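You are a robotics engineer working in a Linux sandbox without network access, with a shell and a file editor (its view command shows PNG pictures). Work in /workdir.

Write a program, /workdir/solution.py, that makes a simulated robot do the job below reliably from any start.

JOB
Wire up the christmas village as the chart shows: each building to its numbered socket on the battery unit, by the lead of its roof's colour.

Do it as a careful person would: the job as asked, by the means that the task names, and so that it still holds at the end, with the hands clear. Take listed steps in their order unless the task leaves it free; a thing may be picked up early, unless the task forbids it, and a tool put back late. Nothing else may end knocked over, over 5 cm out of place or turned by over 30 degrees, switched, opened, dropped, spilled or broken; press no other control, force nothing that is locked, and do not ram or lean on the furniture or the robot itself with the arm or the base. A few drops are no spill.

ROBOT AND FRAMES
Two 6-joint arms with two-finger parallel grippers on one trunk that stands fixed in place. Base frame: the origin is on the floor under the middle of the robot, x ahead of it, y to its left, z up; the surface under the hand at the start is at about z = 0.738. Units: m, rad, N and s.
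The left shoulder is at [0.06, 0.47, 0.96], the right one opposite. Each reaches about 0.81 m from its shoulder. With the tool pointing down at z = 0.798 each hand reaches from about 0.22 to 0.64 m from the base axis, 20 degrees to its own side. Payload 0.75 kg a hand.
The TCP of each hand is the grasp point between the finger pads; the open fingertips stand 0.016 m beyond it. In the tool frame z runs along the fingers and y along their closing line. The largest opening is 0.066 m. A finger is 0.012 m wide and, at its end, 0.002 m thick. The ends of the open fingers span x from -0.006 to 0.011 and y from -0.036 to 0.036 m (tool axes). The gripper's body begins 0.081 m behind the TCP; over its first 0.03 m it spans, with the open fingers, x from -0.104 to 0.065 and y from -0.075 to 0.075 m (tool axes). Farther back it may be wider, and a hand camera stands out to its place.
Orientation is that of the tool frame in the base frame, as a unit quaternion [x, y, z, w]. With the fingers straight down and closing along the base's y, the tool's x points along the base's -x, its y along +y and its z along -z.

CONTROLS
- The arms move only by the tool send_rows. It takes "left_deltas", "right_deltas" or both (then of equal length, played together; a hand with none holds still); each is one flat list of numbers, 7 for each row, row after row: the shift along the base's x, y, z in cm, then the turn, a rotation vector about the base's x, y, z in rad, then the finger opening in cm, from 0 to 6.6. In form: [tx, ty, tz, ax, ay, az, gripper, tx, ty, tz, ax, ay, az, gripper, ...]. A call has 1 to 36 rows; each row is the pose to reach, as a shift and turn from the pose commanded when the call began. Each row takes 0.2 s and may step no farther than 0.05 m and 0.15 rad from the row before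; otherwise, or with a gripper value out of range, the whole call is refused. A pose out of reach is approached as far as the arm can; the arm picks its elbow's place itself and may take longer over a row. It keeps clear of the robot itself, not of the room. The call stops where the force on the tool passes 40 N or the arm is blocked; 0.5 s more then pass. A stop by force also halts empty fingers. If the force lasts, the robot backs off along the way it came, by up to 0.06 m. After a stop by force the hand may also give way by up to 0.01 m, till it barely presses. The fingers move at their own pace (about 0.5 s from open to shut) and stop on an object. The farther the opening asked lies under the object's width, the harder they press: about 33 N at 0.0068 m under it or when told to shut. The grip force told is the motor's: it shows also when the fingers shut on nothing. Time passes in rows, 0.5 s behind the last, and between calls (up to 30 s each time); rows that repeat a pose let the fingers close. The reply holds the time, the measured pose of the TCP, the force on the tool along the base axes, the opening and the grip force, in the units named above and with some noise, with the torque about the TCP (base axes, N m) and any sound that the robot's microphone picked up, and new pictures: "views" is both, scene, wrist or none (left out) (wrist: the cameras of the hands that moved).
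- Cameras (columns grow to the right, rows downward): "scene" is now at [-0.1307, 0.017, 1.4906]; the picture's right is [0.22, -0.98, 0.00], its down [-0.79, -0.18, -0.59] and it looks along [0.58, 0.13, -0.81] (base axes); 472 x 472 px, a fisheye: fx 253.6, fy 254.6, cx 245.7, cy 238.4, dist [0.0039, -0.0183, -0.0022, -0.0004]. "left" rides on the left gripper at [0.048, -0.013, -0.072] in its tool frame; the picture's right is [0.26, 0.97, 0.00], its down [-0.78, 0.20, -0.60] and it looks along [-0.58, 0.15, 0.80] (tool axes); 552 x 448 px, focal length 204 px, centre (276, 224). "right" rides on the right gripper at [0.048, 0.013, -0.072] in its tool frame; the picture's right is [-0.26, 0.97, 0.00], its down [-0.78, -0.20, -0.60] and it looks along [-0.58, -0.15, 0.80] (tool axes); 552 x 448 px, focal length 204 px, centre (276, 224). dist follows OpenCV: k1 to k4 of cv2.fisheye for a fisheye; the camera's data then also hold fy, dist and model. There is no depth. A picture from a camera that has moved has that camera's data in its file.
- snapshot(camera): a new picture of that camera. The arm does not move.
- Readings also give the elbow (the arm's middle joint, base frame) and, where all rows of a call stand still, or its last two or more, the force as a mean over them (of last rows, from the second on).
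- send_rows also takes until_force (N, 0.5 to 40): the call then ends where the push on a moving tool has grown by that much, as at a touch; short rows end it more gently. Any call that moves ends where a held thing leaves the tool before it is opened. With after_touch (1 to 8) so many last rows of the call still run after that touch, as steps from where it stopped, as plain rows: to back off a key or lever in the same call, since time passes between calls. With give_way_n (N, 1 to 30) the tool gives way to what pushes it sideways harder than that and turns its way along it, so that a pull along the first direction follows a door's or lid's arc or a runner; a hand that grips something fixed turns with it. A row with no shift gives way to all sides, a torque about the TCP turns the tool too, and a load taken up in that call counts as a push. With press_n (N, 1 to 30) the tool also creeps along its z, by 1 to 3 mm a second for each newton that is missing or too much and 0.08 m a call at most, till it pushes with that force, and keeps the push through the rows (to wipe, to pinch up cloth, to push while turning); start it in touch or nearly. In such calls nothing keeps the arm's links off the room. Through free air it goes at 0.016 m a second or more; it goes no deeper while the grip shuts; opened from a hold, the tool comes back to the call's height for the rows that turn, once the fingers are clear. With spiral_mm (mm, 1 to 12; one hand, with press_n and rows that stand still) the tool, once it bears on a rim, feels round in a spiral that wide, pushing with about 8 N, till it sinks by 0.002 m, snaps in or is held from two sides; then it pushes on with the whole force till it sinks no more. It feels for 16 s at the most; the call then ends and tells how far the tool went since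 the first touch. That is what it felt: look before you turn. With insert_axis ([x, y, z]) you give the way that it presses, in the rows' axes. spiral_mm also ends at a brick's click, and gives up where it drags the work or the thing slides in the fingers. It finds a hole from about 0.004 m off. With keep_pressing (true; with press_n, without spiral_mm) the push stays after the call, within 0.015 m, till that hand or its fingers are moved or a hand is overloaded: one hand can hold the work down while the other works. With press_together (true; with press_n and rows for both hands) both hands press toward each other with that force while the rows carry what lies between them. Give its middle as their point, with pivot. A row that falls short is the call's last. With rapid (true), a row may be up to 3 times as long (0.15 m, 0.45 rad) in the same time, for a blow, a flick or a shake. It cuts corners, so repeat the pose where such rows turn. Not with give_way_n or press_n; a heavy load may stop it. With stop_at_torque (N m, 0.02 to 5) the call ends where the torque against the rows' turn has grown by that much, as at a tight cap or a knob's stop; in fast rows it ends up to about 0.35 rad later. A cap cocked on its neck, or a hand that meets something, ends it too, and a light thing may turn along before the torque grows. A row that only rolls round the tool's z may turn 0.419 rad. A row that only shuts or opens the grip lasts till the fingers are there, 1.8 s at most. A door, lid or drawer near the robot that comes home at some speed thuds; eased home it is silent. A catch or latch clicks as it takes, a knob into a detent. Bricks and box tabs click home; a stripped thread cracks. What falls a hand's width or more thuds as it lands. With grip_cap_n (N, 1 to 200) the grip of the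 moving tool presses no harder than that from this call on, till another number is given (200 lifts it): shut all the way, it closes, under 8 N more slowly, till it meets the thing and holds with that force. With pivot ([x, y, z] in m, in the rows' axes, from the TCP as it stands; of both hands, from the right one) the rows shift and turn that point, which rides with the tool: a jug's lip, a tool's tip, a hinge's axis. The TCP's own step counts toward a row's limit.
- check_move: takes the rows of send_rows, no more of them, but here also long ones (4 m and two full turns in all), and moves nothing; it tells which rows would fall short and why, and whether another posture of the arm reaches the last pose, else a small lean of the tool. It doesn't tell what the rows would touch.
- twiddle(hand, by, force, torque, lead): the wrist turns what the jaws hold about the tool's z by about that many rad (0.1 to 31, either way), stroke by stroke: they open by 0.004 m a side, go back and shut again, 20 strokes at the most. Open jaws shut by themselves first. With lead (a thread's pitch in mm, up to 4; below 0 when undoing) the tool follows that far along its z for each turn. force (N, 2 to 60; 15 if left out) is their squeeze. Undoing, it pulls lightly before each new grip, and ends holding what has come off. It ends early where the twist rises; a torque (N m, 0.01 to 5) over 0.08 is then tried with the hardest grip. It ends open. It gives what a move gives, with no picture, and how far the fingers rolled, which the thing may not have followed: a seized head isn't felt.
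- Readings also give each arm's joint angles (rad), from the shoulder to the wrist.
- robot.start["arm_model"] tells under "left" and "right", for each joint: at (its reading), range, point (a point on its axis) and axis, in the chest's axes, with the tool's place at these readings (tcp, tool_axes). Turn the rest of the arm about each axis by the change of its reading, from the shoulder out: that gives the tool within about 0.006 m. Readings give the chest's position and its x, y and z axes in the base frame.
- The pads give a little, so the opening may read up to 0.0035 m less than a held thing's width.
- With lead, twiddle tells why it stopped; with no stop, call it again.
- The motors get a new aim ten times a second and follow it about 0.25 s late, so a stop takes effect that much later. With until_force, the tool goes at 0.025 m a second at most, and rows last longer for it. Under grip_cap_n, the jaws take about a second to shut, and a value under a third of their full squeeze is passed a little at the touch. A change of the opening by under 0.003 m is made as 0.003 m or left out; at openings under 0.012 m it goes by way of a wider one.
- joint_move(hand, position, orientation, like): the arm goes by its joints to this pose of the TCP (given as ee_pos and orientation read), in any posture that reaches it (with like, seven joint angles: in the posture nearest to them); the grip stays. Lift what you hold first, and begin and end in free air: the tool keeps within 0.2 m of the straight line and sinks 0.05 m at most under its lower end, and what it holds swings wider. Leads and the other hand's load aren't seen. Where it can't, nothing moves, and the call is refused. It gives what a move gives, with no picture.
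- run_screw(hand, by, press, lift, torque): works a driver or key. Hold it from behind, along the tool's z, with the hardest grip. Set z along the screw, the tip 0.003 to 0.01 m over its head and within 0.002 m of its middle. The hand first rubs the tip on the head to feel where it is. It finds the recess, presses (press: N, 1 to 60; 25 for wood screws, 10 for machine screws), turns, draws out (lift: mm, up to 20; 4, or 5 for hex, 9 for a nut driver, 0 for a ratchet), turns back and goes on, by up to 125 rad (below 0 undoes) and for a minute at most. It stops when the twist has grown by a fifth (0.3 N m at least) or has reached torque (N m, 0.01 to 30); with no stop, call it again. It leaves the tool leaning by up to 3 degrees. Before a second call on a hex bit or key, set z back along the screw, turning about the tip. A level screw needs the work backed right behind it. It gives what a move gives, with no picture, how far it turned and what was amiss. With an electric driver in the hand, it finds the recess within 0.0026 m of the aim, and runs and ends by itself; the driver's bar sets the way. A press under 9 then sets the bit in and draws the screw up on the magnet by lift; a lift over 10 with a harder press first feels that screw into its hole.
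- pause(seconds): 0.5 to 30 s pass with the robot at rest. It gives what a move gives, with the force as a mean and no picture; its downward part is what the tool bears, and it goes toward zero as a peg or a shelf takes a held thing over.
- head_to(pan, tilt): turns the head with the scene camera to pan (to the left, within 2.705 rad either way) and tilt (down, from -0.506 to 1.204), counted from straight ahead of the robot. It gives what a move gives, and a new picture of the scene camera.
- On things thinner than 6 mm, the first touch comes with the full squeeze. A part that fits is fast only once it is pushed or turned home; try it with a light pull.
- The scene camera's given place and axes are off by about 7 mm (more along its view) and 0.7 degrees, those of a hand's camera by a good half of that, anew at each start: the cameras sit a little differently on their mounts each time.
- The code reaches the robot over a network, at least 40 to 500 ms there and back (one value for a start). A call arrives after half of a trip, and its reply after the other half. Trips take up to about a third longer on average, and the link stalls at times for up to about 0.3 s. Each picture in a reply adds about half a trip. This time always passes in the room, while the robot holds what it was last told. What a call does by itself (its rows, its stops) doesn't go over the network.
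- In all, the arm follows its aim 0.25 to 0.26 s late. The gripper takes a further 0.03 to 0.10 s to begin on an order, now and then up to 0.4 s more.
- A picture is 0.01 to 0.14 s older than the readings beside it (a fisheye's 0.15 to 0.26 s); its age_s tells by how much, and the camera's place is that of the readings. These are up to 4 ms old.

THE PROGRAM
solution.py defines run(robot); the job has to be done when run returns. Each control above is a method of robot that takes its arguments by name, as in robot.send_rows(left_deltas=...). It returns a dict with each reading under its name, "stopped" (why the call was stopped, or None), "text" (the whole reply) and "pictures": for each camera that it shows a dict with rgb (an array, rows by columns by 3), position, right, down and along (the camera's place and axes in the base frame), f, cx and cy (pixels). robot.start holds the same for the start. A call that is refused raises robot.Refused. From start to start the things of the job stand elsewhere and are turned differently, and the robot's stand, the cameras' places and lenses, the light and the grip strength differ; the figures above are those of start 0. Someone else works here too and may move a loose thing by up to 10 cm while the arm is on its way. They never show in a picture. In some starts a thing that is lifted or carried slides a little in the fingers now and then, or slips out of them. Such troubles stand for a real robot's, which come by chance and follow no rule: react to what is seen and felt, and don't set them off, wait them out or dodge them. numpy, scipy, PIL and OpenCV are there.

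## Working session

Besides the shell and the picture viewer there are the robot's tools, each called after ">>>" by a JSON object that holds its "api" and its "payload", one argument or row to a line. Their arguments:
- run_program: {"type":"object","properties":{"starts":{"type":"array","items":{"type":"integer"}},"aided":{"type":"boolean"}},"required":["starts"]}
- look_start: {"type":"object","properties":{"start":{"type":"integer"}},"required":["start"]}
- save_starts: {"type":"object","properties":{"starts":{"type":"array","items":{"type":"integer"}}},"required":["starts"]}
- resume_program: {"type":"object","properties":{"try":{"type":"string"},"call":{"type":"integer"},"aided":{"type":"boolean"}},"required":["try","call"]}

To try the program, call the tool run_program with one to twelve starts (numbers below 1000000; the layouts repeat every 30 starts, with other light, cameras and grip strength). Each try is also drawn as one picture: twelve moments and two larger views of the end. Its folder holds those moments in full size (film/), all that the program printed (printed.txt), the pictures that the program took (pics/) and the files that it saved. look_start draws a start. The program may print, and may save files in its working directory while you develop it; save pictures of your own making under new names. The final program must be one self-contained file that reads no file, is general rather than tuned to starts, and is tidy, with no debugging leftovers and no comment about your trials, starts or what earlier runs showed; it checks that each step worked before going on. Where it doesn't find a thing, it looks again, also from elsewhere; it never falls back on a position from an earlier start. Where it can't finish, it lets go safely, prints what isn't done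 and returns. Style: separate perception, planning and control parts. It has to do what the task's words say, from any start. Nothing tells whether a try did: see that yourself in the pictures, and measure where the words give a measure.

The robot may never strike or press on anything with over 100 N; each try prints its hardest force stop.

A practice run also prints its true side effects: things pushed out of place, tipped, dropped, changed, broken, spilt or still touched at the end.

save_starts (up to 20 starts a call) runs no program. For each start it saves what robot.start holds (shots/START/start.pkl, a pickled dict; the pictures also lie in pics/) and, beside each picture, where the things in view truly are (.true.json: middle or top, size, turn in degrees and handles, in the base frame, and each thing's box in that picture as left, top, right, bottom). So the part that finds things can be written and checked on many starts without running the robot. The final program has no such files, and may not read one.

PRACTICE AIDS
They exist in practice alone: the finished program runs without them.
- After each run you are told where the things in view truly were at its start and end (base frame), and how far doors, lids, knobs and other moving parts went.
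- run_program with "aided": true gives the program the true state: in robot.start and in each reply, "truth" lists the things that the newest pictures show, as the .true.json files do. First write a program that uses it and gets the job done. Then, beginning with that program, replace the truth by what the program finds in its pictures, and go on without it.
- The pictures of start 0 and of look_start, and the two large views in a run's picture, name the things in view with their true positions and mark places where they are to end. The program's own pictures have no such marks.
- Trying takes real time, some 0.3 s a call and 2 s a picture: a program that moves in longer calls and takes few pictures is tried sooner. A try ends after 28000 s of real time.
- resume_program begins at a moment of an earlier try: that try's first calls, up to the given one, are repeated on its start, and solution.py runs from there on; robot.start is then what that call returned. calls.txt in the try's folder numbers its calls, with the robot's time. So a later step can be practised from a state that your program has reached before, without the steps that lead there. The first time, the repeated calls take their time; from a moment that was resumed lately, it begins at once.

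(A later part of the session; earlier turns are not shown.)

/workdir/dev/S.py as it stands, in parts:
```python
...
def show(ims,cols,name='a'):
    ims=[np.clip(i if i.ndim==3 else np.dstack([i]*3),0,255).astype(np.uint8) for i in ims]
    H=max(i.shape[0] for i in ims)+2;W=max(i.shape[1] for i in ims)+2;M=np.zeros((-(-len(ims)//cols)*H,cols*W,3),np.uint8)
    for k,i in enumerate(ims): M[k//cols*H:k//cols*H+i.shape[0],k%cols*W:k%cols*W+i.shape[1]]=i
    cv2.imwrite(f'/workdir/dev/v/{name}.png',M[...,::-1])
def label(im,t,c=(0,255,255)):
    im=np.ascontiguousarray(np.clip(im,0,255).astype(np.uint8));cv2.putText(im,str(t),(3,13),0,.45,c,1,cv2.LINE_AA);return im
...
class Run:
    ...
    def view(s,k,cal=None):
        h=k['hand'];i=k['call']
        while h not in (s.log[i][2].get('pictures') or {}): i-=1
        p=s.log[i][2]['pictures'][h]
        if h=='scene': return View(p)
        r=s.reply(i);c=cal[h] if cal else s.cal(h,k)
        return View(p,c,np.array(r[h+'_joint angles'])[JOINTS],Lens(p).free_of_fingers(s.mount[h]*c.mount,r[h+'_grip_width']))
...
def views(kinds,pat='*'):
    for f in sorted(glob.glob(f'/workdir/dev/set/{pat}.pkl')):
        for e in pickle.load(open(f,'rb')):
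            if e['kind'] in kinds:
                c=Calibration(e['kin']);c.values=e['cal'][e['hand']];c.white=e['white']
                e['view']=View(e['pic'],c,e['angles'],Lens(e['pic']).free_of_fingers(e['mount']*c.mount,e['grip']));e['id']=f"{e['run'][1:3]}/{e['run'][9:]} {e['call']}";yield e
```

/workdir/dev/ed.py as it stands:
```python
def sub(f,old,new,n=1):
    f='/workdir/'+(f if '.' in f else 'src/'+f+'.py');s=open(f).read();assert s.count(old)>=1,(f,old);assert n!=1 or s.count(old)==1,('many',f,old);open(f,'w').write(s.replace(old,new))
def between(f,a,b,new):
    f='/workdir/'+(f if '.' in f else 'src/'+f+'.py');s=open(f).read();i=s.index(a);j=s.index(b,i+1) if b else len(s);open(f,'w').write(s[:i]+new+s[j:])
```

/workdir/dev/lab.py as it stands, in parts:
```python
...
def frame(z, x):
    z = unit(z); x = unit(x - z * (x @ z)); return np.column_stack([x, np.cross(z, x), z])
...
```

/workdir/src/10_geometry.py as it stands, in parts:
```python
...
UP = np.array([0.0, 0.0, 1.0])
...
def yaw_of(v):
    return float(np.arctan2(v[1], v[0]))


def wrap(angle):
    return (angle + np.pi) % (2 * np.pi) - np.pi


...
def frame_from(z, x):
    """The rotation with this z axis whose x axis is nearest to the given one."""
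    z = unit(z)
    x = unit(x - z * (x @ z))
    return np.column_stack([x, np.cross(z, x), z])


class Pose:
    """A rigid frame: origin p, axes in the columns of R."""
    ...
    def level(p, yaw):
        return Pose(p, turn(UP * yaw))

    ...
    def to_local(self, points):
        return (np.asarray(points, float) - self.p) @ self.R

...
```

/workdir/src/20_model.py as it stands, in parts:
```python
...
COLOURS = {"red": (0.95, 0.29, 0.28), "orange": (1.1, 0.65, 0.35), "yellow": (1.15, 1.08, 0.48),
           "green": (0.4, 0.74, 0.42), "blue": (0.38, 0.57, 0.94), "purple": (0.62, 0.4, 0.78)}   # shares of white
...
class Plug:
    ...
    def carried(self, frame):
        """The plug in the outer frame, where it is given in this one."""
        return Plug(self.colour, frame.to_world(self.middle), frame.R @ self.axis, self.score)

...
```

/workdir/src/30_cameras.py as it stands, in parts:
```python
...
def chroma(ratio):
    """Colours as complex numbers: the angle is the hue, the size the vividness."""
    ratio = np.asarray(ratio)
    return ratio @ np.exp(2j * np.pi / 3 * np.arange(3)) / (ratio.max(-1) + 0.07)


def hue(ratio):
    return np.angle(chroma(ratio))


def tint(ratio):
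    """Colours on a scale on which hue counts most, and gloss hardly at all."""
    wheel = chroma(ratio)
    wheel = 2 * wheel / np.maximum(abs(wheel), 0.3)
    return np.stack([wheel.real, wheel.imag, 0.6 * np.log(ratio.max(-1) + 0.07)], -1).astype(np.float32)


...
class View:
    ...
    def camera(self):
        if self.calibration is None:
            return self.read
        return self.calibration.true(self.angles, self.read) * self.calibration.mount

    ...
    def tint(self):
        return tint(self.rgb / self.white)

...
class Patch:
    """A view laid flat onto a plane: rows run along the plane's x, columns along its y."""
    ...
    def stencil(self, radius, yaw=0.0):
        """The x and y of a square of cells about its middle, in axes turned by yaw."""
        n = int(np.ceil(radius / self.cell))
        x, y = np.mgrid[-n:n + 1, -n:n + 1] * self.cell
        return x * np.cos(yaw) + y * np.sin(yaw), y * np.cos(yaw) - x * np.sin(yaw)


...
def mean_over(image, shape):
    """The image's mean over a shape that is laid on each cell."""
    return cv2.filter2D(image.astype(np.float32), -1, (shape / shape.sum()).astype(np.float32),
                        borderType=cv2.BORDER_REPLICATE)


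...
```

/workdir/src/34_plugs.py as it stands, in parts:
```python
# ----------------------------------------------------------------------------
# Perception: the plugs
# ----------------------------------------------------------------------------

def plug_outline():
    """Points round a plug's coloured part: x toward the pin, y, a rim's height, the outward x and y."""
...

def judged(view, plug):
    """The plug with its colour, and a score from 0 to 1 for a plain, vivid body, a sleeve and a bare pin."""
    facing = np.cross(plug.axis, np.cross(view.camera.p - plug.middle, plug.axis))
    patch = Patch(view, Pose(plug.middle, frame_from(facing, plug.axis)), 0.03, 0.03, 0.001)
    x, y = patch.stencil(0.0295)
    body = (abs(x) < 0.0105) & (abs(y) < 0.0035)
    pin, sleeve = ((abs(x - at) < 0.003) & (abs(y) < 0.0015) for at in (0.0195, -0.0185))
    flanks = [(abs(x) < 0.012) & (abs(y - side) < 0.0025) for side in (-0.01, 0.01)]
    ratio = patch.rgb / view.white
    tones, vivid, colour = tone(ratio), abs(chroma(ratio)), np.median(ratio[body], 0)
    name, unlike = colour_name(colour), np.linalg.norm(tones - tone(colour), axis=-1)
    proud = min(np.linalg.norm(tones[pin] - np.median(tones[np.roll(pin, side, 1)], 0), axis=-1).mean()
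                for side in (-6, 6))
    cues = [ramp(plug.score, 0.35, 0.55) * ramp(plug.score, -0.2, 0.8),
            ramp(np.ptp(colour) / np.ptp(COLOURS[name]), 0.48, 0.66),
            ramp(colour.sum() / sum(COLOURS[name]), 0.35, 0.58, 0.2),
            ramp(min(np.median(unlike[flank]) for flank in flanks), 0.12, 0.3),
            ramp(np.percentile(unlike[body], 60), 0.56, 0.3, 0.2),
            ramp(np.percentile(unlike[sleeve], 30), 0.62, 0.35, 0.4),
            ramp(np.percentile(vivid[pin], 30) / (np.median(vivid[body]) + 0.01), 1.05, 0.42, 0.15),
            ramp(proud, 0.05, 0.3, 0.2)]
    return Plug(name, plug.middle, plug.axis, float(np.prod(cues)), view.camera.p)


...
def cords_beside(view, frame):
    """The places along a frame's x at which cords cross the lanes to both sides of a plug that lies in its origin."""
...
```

View /workdir/dev/v/a.png

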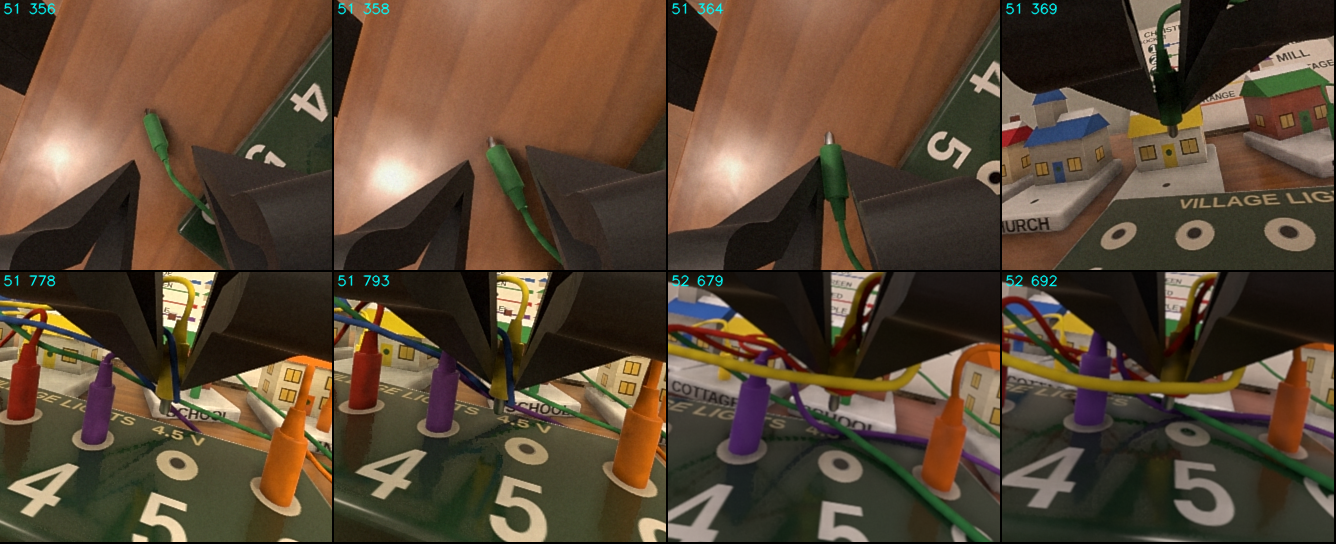

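```bash
cd /workdir/dev; cat mkset.py; python3 mkset.py 027 >/dev/null 2>&1; ls set | wc -l; cat > t.py <<'E'
from S import *
def new(view,frame):
    patch = Patch(view, frame, 0.07, 0.03, 0.001)
    x, y, _ = np.moveaxis(frame.to_local(patch.points), -1, 0)
    lanes = patch.seen & (abs(abs(y) - 0.0125) < 0.0035)
    ratio=patch.rgb/view.white;tints,vivid=tint(ratio),abs(chroma(ratio))
    odd = tints - np.median(tints[lanes], 0);more=np.maximum(vivid-np.median(vivid[lanes]),0)
    m=(np.sqrt(odd[...,0]**2+odd[...,1]**2+(2*more)**2) + odd[..., 2] > 0.4) & (vivid > 0.25)
    return x[(m&lanes).sum(1) > 2, 0],patch,m
ims=[];n=0
for e in views(['pick']):
    f=e['found']
    if f is None: continue
    n+=1;fr=Pose.level(f.middle+.004*UP,yaw_of(f.axis));a=cords_beside(e['view'],fr);b,p,m=new(e['view'],fr)
    d=[x for x in b if -.05<x<.025 and not np.any(abs(a-x)<.005)]
    if d:
        im=p.rgb.copy()
        for x in d: im[int(round(x*1e3))+70,:5]=(0,255,255)
        for x in a: im[int(round(x*1e3))+70,-5:]=(255,255,255)
        ims.append(label(cv2.resize(im[::-1,::-1],None,fx=1.6,fy=1.6),e['id']))
print(n,len(ims));show(ims[:48],16)
E
python3 t.py
```

```text
"""mkset.py NNN...: views with the current truth, one file per try in dev/set/"""
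from S import *
os.makedirs('set',exist_ok=True)
for n in sys.argv[1:]:
  for d in sorted(glob.glob(f'/workdir/runs/{n}_*')):
    R=Run(d);out=[];before=[]
    for k in R.of('leads','pick','hole','seated','entered','home','held','near','houses'):
        i=k['call'];h=k['hand']
        while h not in (R.log[i][2].get('pictures') or {}): i-=1
        r=R.reply(i);ang=np.array(r[h+'_joint angles'])[JOINTS]
        if k['kind']=='leads':
            if sum(np.abs(ang-b).max()<.03 for b in before)>=1: continue
            before.append(ang)
        out.append(dict(k,pic=R.log[i][2]['pictures'][h],angles=ang,grip=r[h+'_grip_width'],truth=R.log[i][2].get('truth') or [],mount=R.mount[h],kin=R.kin[h],run=d.split('/')[-1],read=R.rpose(r,h)))
    W={}
    for h in SIDE:
        w=[s.white for k in R.of('houses') if k['hand']==h for v in [R.view(k,{h:R.cal(h)})] for s in find_buildings(v,np.r_[R.kept[-1]['village'].unit.p[0]+.15,v.camera.p[1],R.kept[-1]['village'].table+BASE_HEIGHT],.15,.3) if np.linalg.norm(s.frame.p-v.camera.p)<.45];W[h]=np.median(w,0)
    for o in out: o['white']=W[o['hand']]
    pickle.dump(out,open('set/'+d.split('/')[-1]+'.pkl','wb'));print(d[-11:],len(out),end='; ')
14
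452 41
```

View /workdir/dev/v/a.png

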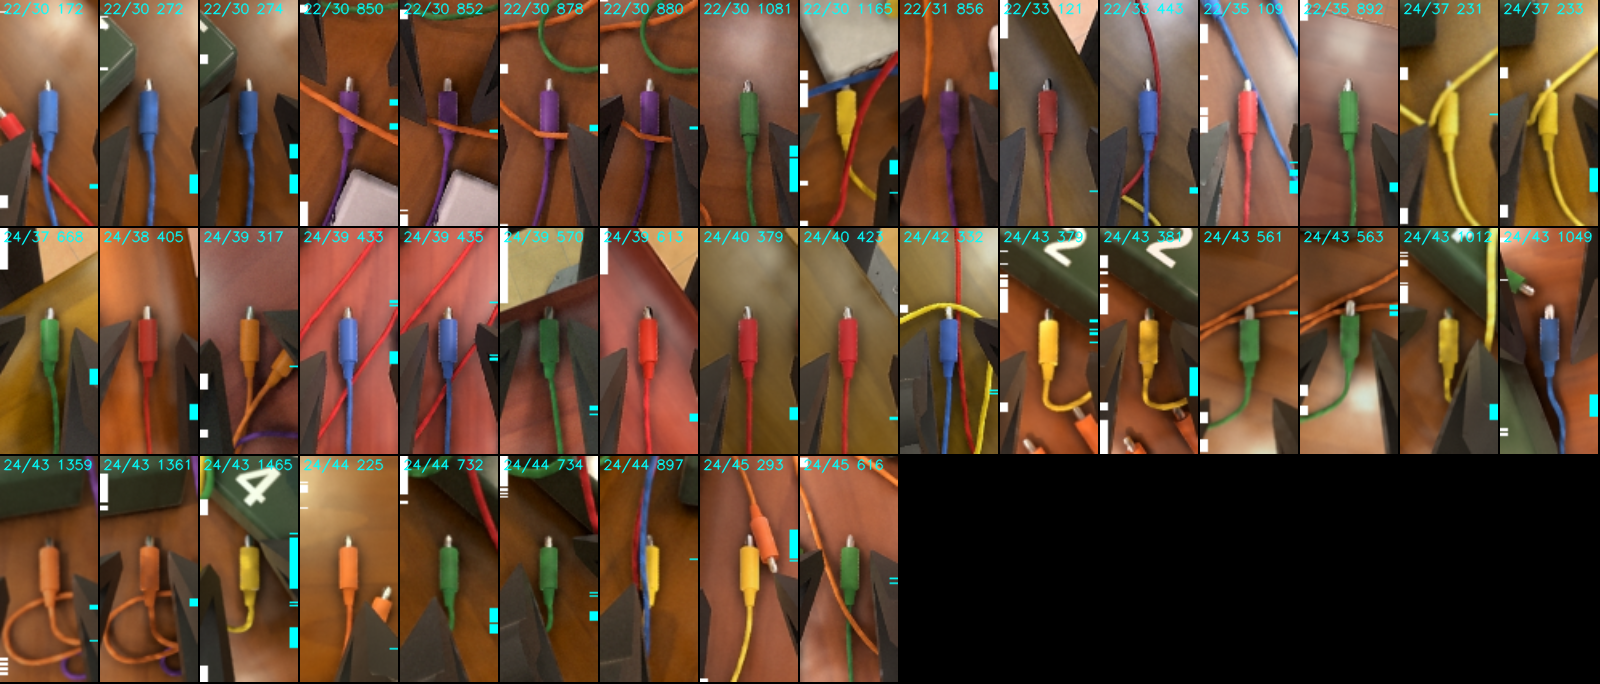

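```bash
cd /workdir/dev; sed -i "s/'seated','entered','home'/'seated','home'/" mkset.py; python3 mkset.py 027 2>&1 | tail -c 200; python3 - <<'E'
from ed import *
between('34_plugs','def cords_beside','def held_plug','''def cord_mask(patch, white):
    """The cells that differ in hue from the table round them, or are brighter and more colourful."""
    filled = np.where(patch.seen[..., None], patch.rgb, np.median(patch.rgb[patch.seen], 0)).astype(np.uint8)
    ratio, ground = patch.rgb / white, cv2.medianBlur(filled, int(0.036 / patch.cell) | 1) / white
    odd = tint(ratio) - tint(ground)
    other_hue = (np.hypot(odd[..., 0], odd[..., 1]) + odd[..., 2] > 0.45) & (abs(chroma(ratio)) > 0.25)
    richer = (np.ptp(ratio, axis=-1) > 1.25 * np.ptp(ground, axis=-1) + 0.04) & (odd[..., 2] > 0.04)
    return patch.seen & (other_hue | richer)


def cords_beside(view, frame):
    """The places along a frame's x at which cords cross the lanes to both sides of a plug that lies in its origin."""
    patch = Patch(view, frame, 0.07, 0.04, 0.001)
    x, y, _ = np.moveaxis(frame.to_local(patch.points), -1, 0)
    patch.seen &= abs(y) > 0.009
    return x[(cord_mask(patch, view.white) & (abs(y) < 0.016)).sum(1) > 2, 0]


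''')
E
cat > t.py <<'E'
from S import *
def old(view,frame):
    patch = Patch(view, frame, 0.07, 0.03, 0.001)
    x, y, _ = np.moveaxis(frame.to_local(patch.points), -1, 0)
    lanes = patch.seen & (abs(abs(y) - 0.0125) < 0.0035)
    ratio=patch.rgb/view.white;tints,vivid=tint(ratio),abs(chroma(ratio))
    odd = tints - np.median(tints[lanes], 0)
    m=(np.sqrt(odd[...,0]**2+odd[...,1]**2) + odd[..., 2] > 0.4) & (vivid > 0.25)
    return x[(m&lanes).sum(1) > 2, 0],patch,m
ims=[];n=0;last=None
for e in views(['pick']):
    f=e['found']
    if f is None or last==(e['run'],e['call']-2): continue
    last=(e['run'],e['call'])
    n+=1;fr=Pose.level(f.middle+.004*UP,yaw_of(f.axis));b=cords_beside(e['view'],fr);a,p,m=old(e['view'],fr)
    d=[x for x in b if -.035<x<.025 and not np.any(abs(a-x)<.007)]+[x for x in a if -.035<x<.025 and not np.any(abs(b-x)<.007)]
    if d:
        im=p.rgb.copy()
        for x in b: im[int(round(x*1e3))+70,:5]=(0,255,255)
        for x in a: im[int(round(x*1e3))+70,-5:]=(255,255,255)
        ims.append(label(cv2.resize(im[20:110][::-1,::-1],None,fx=1.6,fy=1.6),e['id']))
print(n,len(ims));show(ims[:64],16)
E
python3 t.py
```

```text
st):
  File "/workdir/dev/mkset.py", line 10, in <module>
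    r=R.reply(i);ang=np.array(r[h+'_joint angles'])[JOINTS]
                              ~^^^^^^^^^^^^^^^^^^^
KeyError: 'scene_joint angles'
331 30
```

View /workdir/dev/v/a.png

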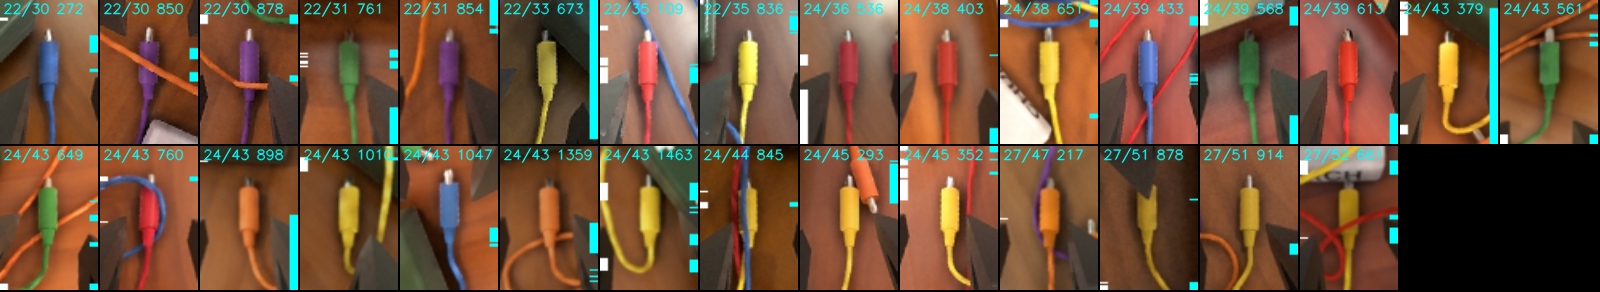

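```bash
cd /workdir/dev; sed -i "s/i=k\['call'\];h=k\['hand'\]$/i=k['call'];h=k['hand']\n        if h=='scene': continue/" mkset.py; python3 mkset.py 027 2>&1 | tail -c 60; python3 - <<'E'
from ed import *
between('34_plugs','def cord_mask','def cords_beside','''def cord_mask(patch, white):
    """The cells that differ in hue from the table, or lie on a thin line that is brighter and more colourful."""
    def ground(image):
        disc = cv2.getStructuringElement(cv2.MORPH_ELLIPSE, (int(0.011 / patch.cell) | 1,) * 2)
        return cv2.morphologyEx(np.where(patch.seen, image, 9), cv2.MORPH_OPEN, disc)

    ratio = patch.rgb / white
    rich, bright = np.ptp(ratio, axis=-1), ratio.max(-1)
    off_hue = abs(wrap(hue(ratio) - hue(ratio[patch.seen].sum(0))))
    return patch.seen & (abs(chroma(ratio)) > 0.25) & (
        (off_hue > 0.35) & (rich > 0.1) | (rich > 1.25 * ground(rich) + 0.04) & (bright > 1.12 * ground(bright)))


''')
E
python3 t.py
```

```text
t55 299; 027_start57 134; 027_start58 342; 027_start67 145; 417 27/workdir/src/30_cameras.py:14: RuntimeWarning: invalid value encountered in divide
  return ratio @ np.exp(2j * np.pi / 3 * np.arange(3)) / (ratio.max(-1) + 0.07)
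/workdir/src/30_cameras.py:14: RuntimeWarning: invalid value encountered in scalar divide
  return ratio @ np.exp(2j * np.pi / 3 * np.arange(3)) / (ratio.max(-1) + 0.07)
/workdir/src/34_plugs.py:177: RuntimeWarning: overflow encountered in multiply
  (off_hue > 0.35) & (rich > 0.1) | (rich > 1.25 * ground(rich) + 0.04) & (bright > 1.12 * ground(bright)))
/workdir/src/30_cameras.py:24: RuntimeWarning: invalid value encountered in divide
  wheel = 2 * wheel / np.maximum(abs(wheel), 0.3)
```

View /workdir/dev/v/a.png

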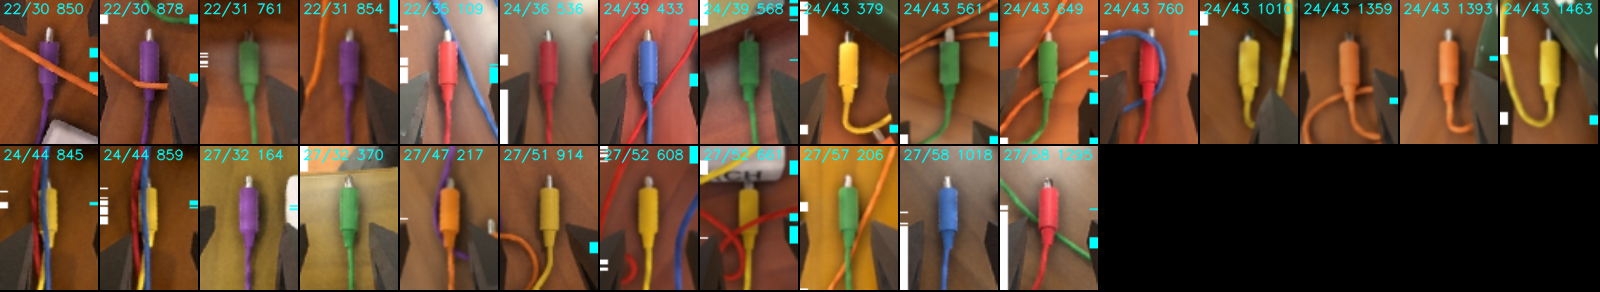

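```bash
cd /workdir/dev; sed -i 's/(off_hue > 0.35) & (rich > 0.1)/(off_hue > 0.22) \& (rich > 0.1)/' ../src/34_plugs.py; cat > t.py <<'E'
from S import *
import warnings;warnings.simplefilter('ignore')
L=[];last=None
for e in views(['pick','held']):
    if e['kind']=='pick': last=e;continue
    if last is None or e['call']-last['call']>22: continue
    last=None;v=e['view'];plug=e['held'].carried(e['pose'])
    facing = np.cross(plug.axis, np.cross(v.camera.p - plug.middle, plug.axis))
    p = Patch(v, Pose(plug.middle, frame_from(facing, plug.axis)), 0.035, 0.035, 0.001);x,y=p.stencil(.0345)
    r=p.rgb/v.white;on=(abs(x)<.0115)&(abs(y)<.0045)|(abs(x+.017)<.006)&(abs(y)<.0022)
    own=np.median(wrap(hue(r[on])-hue(COLOURS[plug.colour])))+hue(COLOURS[plug.colour])
    f=(on&(abs(wrap(hue(r)-own))>.3)&(abs(chroma(r))>.35)).sum()
    p.seen&=abs(y)>.007
    m=cord_mask(p,v.white)&(abs(x)<.016)&(abs(y)<.0125);b=sorted([(m&(y>0)).sum(),(m&(y<0)).sum()])
    L.append((f,b,label(label(cv2.resize(p.rgb[::-1,::-1],None,fx=1.8,fy=1.8),e['id'])[::-1],f'{f} {b[0]} {b[1]}'[::1])[::-1],p.rgb,e['id']))
print(len(L),np.percentile([l[0] for l in L],[50,80,90,95]),np.percentile([sum(l[1]) for l in L],[50,80,90,95]))
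def im(l):
    a=label(cv2.resize(l[3][::-1,::-1],None,fx=1.8,fy=1.8),l[4]);cv2.putText(a,f'{l[0]} {l[1][0]} {l[1][1]}',(3,120),0,.45,(255,255,255),1,cv2.LINE_AA);return a
show([im(l) for l in sorted(L,key=lambda l:-l[0])[:24]+sorted(L,key=lambda l:-sum(l[1]))[:36]],12)
E
python3 t.py
```

```text
394 [ 1.   9.4 18.7 24.7] [ 0.   0.   3.7 10. ]
```

View /workdir/dev/v/a.png

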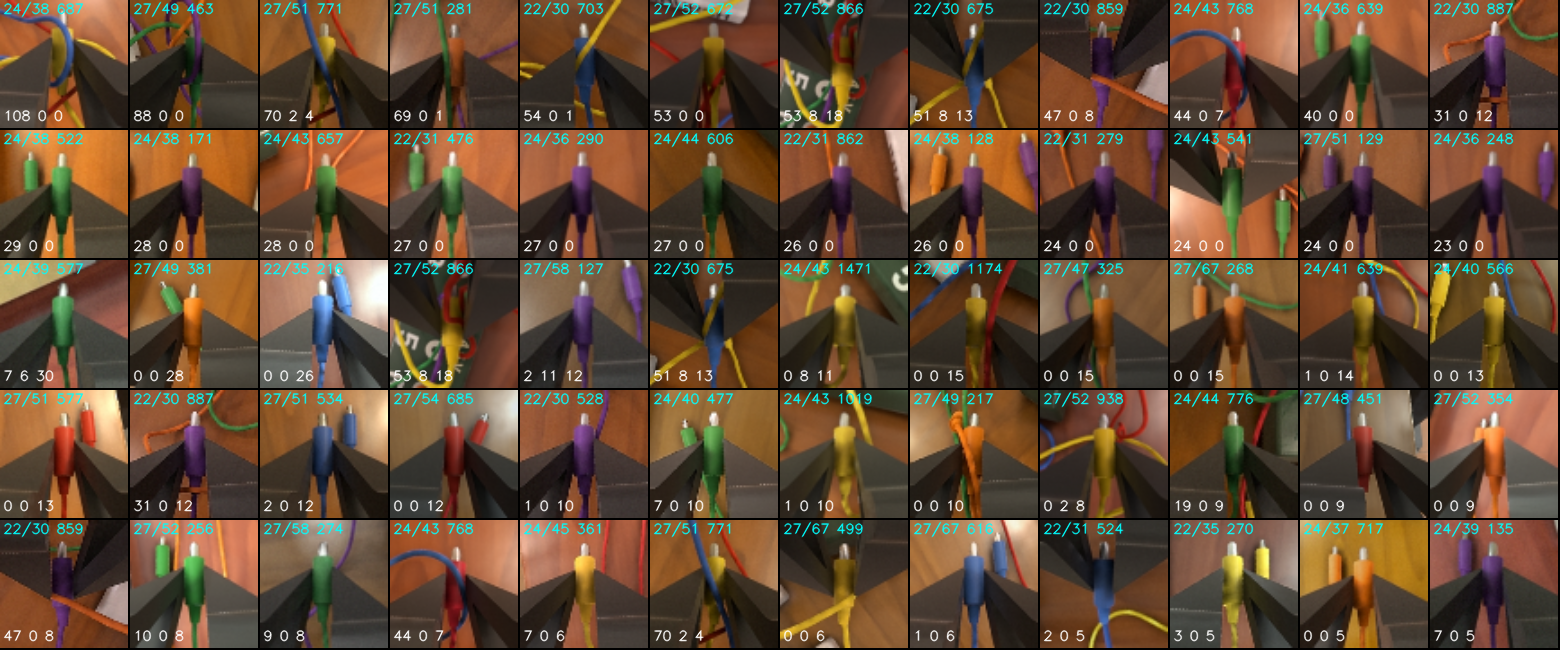

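```bash
cd /workdir/dev; python3 - <<'E'
from ed import *
sub('34_plugs','''def judged(view, plug):
    """The plug with its colour, and a score from 0 to 1 for a plain, vivid body, a sleeve and a bare pin."""
    facing = np.cross(plug.axis, np.cross(view.camera.p - plug.middle, plug.axis))
    patch = Patch(view, Pose(plug.middle, frame_from(facing, plug.axis)), 0.03, 0.03, 0.001)
    x, y = patch.stencil(0.0295)
''','''def portrait(view, plug):
    """A plug's picture, and how far each cell of it lies toward the pin and to the side."""
    facing = np.cross(plug.axis, np.cross(view.camera.p - plug.middle, plug.axis))
    patch = Patch(view, Pose(plug.middle, frame_from(facing, plug.axis)), 0.03, 0.03, 0.001)
    return patch, *patch.stencil(0.0295)


def judged(view, plug):
    """The plug with its colour, and a score from 0 to 1 for a plain, vivid body, a sleeve and a bare pin."""
    patch, x, y = portrait(view, plug)
''')
s=open('/workdir/src/34_plugs.py').read();i=s.index('def cord_mask');j=s.index('def held_plug')
open('/workdir/src/34_plugs.py','w').write(s[:i]+s[j:])
open('/workdir/src/34z_cords.py','w').write('''# ----------------------------------------------------------------------------
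# Perception: the cords
# ----------------------------------------------------------------------------

'''+s[i:j]+'''def cords_below(view, table):
    """The places on the table at which a view shows cords."""
    radius = view.camera.p[2] - table
    patch = Patch(view, Pose(np.r_[view.camera.p[:2], table + 0.004]), radius, radius, 0.0015)
    return patch.points[::3, ::3][(mean_over(cord_mask(patch, view.white), np.ones((3, 3))) > 0.3)[::3, ::3]]


def cords_on(view, plug):
    """Which cells of a held plug's portrait show another cord over it, or its own cord close beside it."""
    patch, x, y = portrait(view, plug)
    itself = (abs(x) < 0.0115) & (abs(y) < 0.0035) | (abs(x + 0.016) < 0.0045) & (abs(y) < 0.0015)
    beside = (abs(x + 0.003) < 0.019) & (abs(abs(y) - 0.01) < 0.0025)
    ratio = patch.rgb / view.white
    own, table, rich = np.median(ratio[itself], 0), np.median(ratio[patch.seen], 0), np.ptp(ratio, axis=-1)
    off_own, off_table = (abs(wrap(hue(ratio) - hue(colour))) for colour in (own, table))
    stands_out = (rich > 0.8 * np.ptp(own)) & ((off_table > 0.22) | (rich > 1.35 * np.ptp(table) + 0.04))
    return (abs(chroma(ratio)) > 0.35) & (itself & (off_own > 0.3) | beside & (off_own < 0.15) & stands_out)
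''')
E
cat > t.py <<'E'
from S import *
import warnings;warnings.simplefilter('ignore')
L=[];last=None
for e in views(['pick','held']):
    if e['kind']=='pick': last=e;continue
    if last is None or e['call']-last['call']>22: continue
    last=None;v=e['view'];plug=e['held'].carried(e['pose'])
    L.append((cords_on(v,plug).sum(),portrait(v,plug)[0].rgb,e['id']))
print(len(L),np.percentile([l[0] for l in L],[50,80,90,95]))
def im(l):
    a=label(cv2.resize(l[1][::-1,::-1],None,fx=2,fy=2),l[2]);cv2.putText(a,f'{l[0]}',(3,115),0,.45,(255,255,255),1,cv2.LINE_AA);return a
show([im(l) for l in sorted(L,key=lambda l:-l[0])[:48]],12)
E
python3 t.py
```

```text
394 [ 0.    0.    4.   14.35]
```

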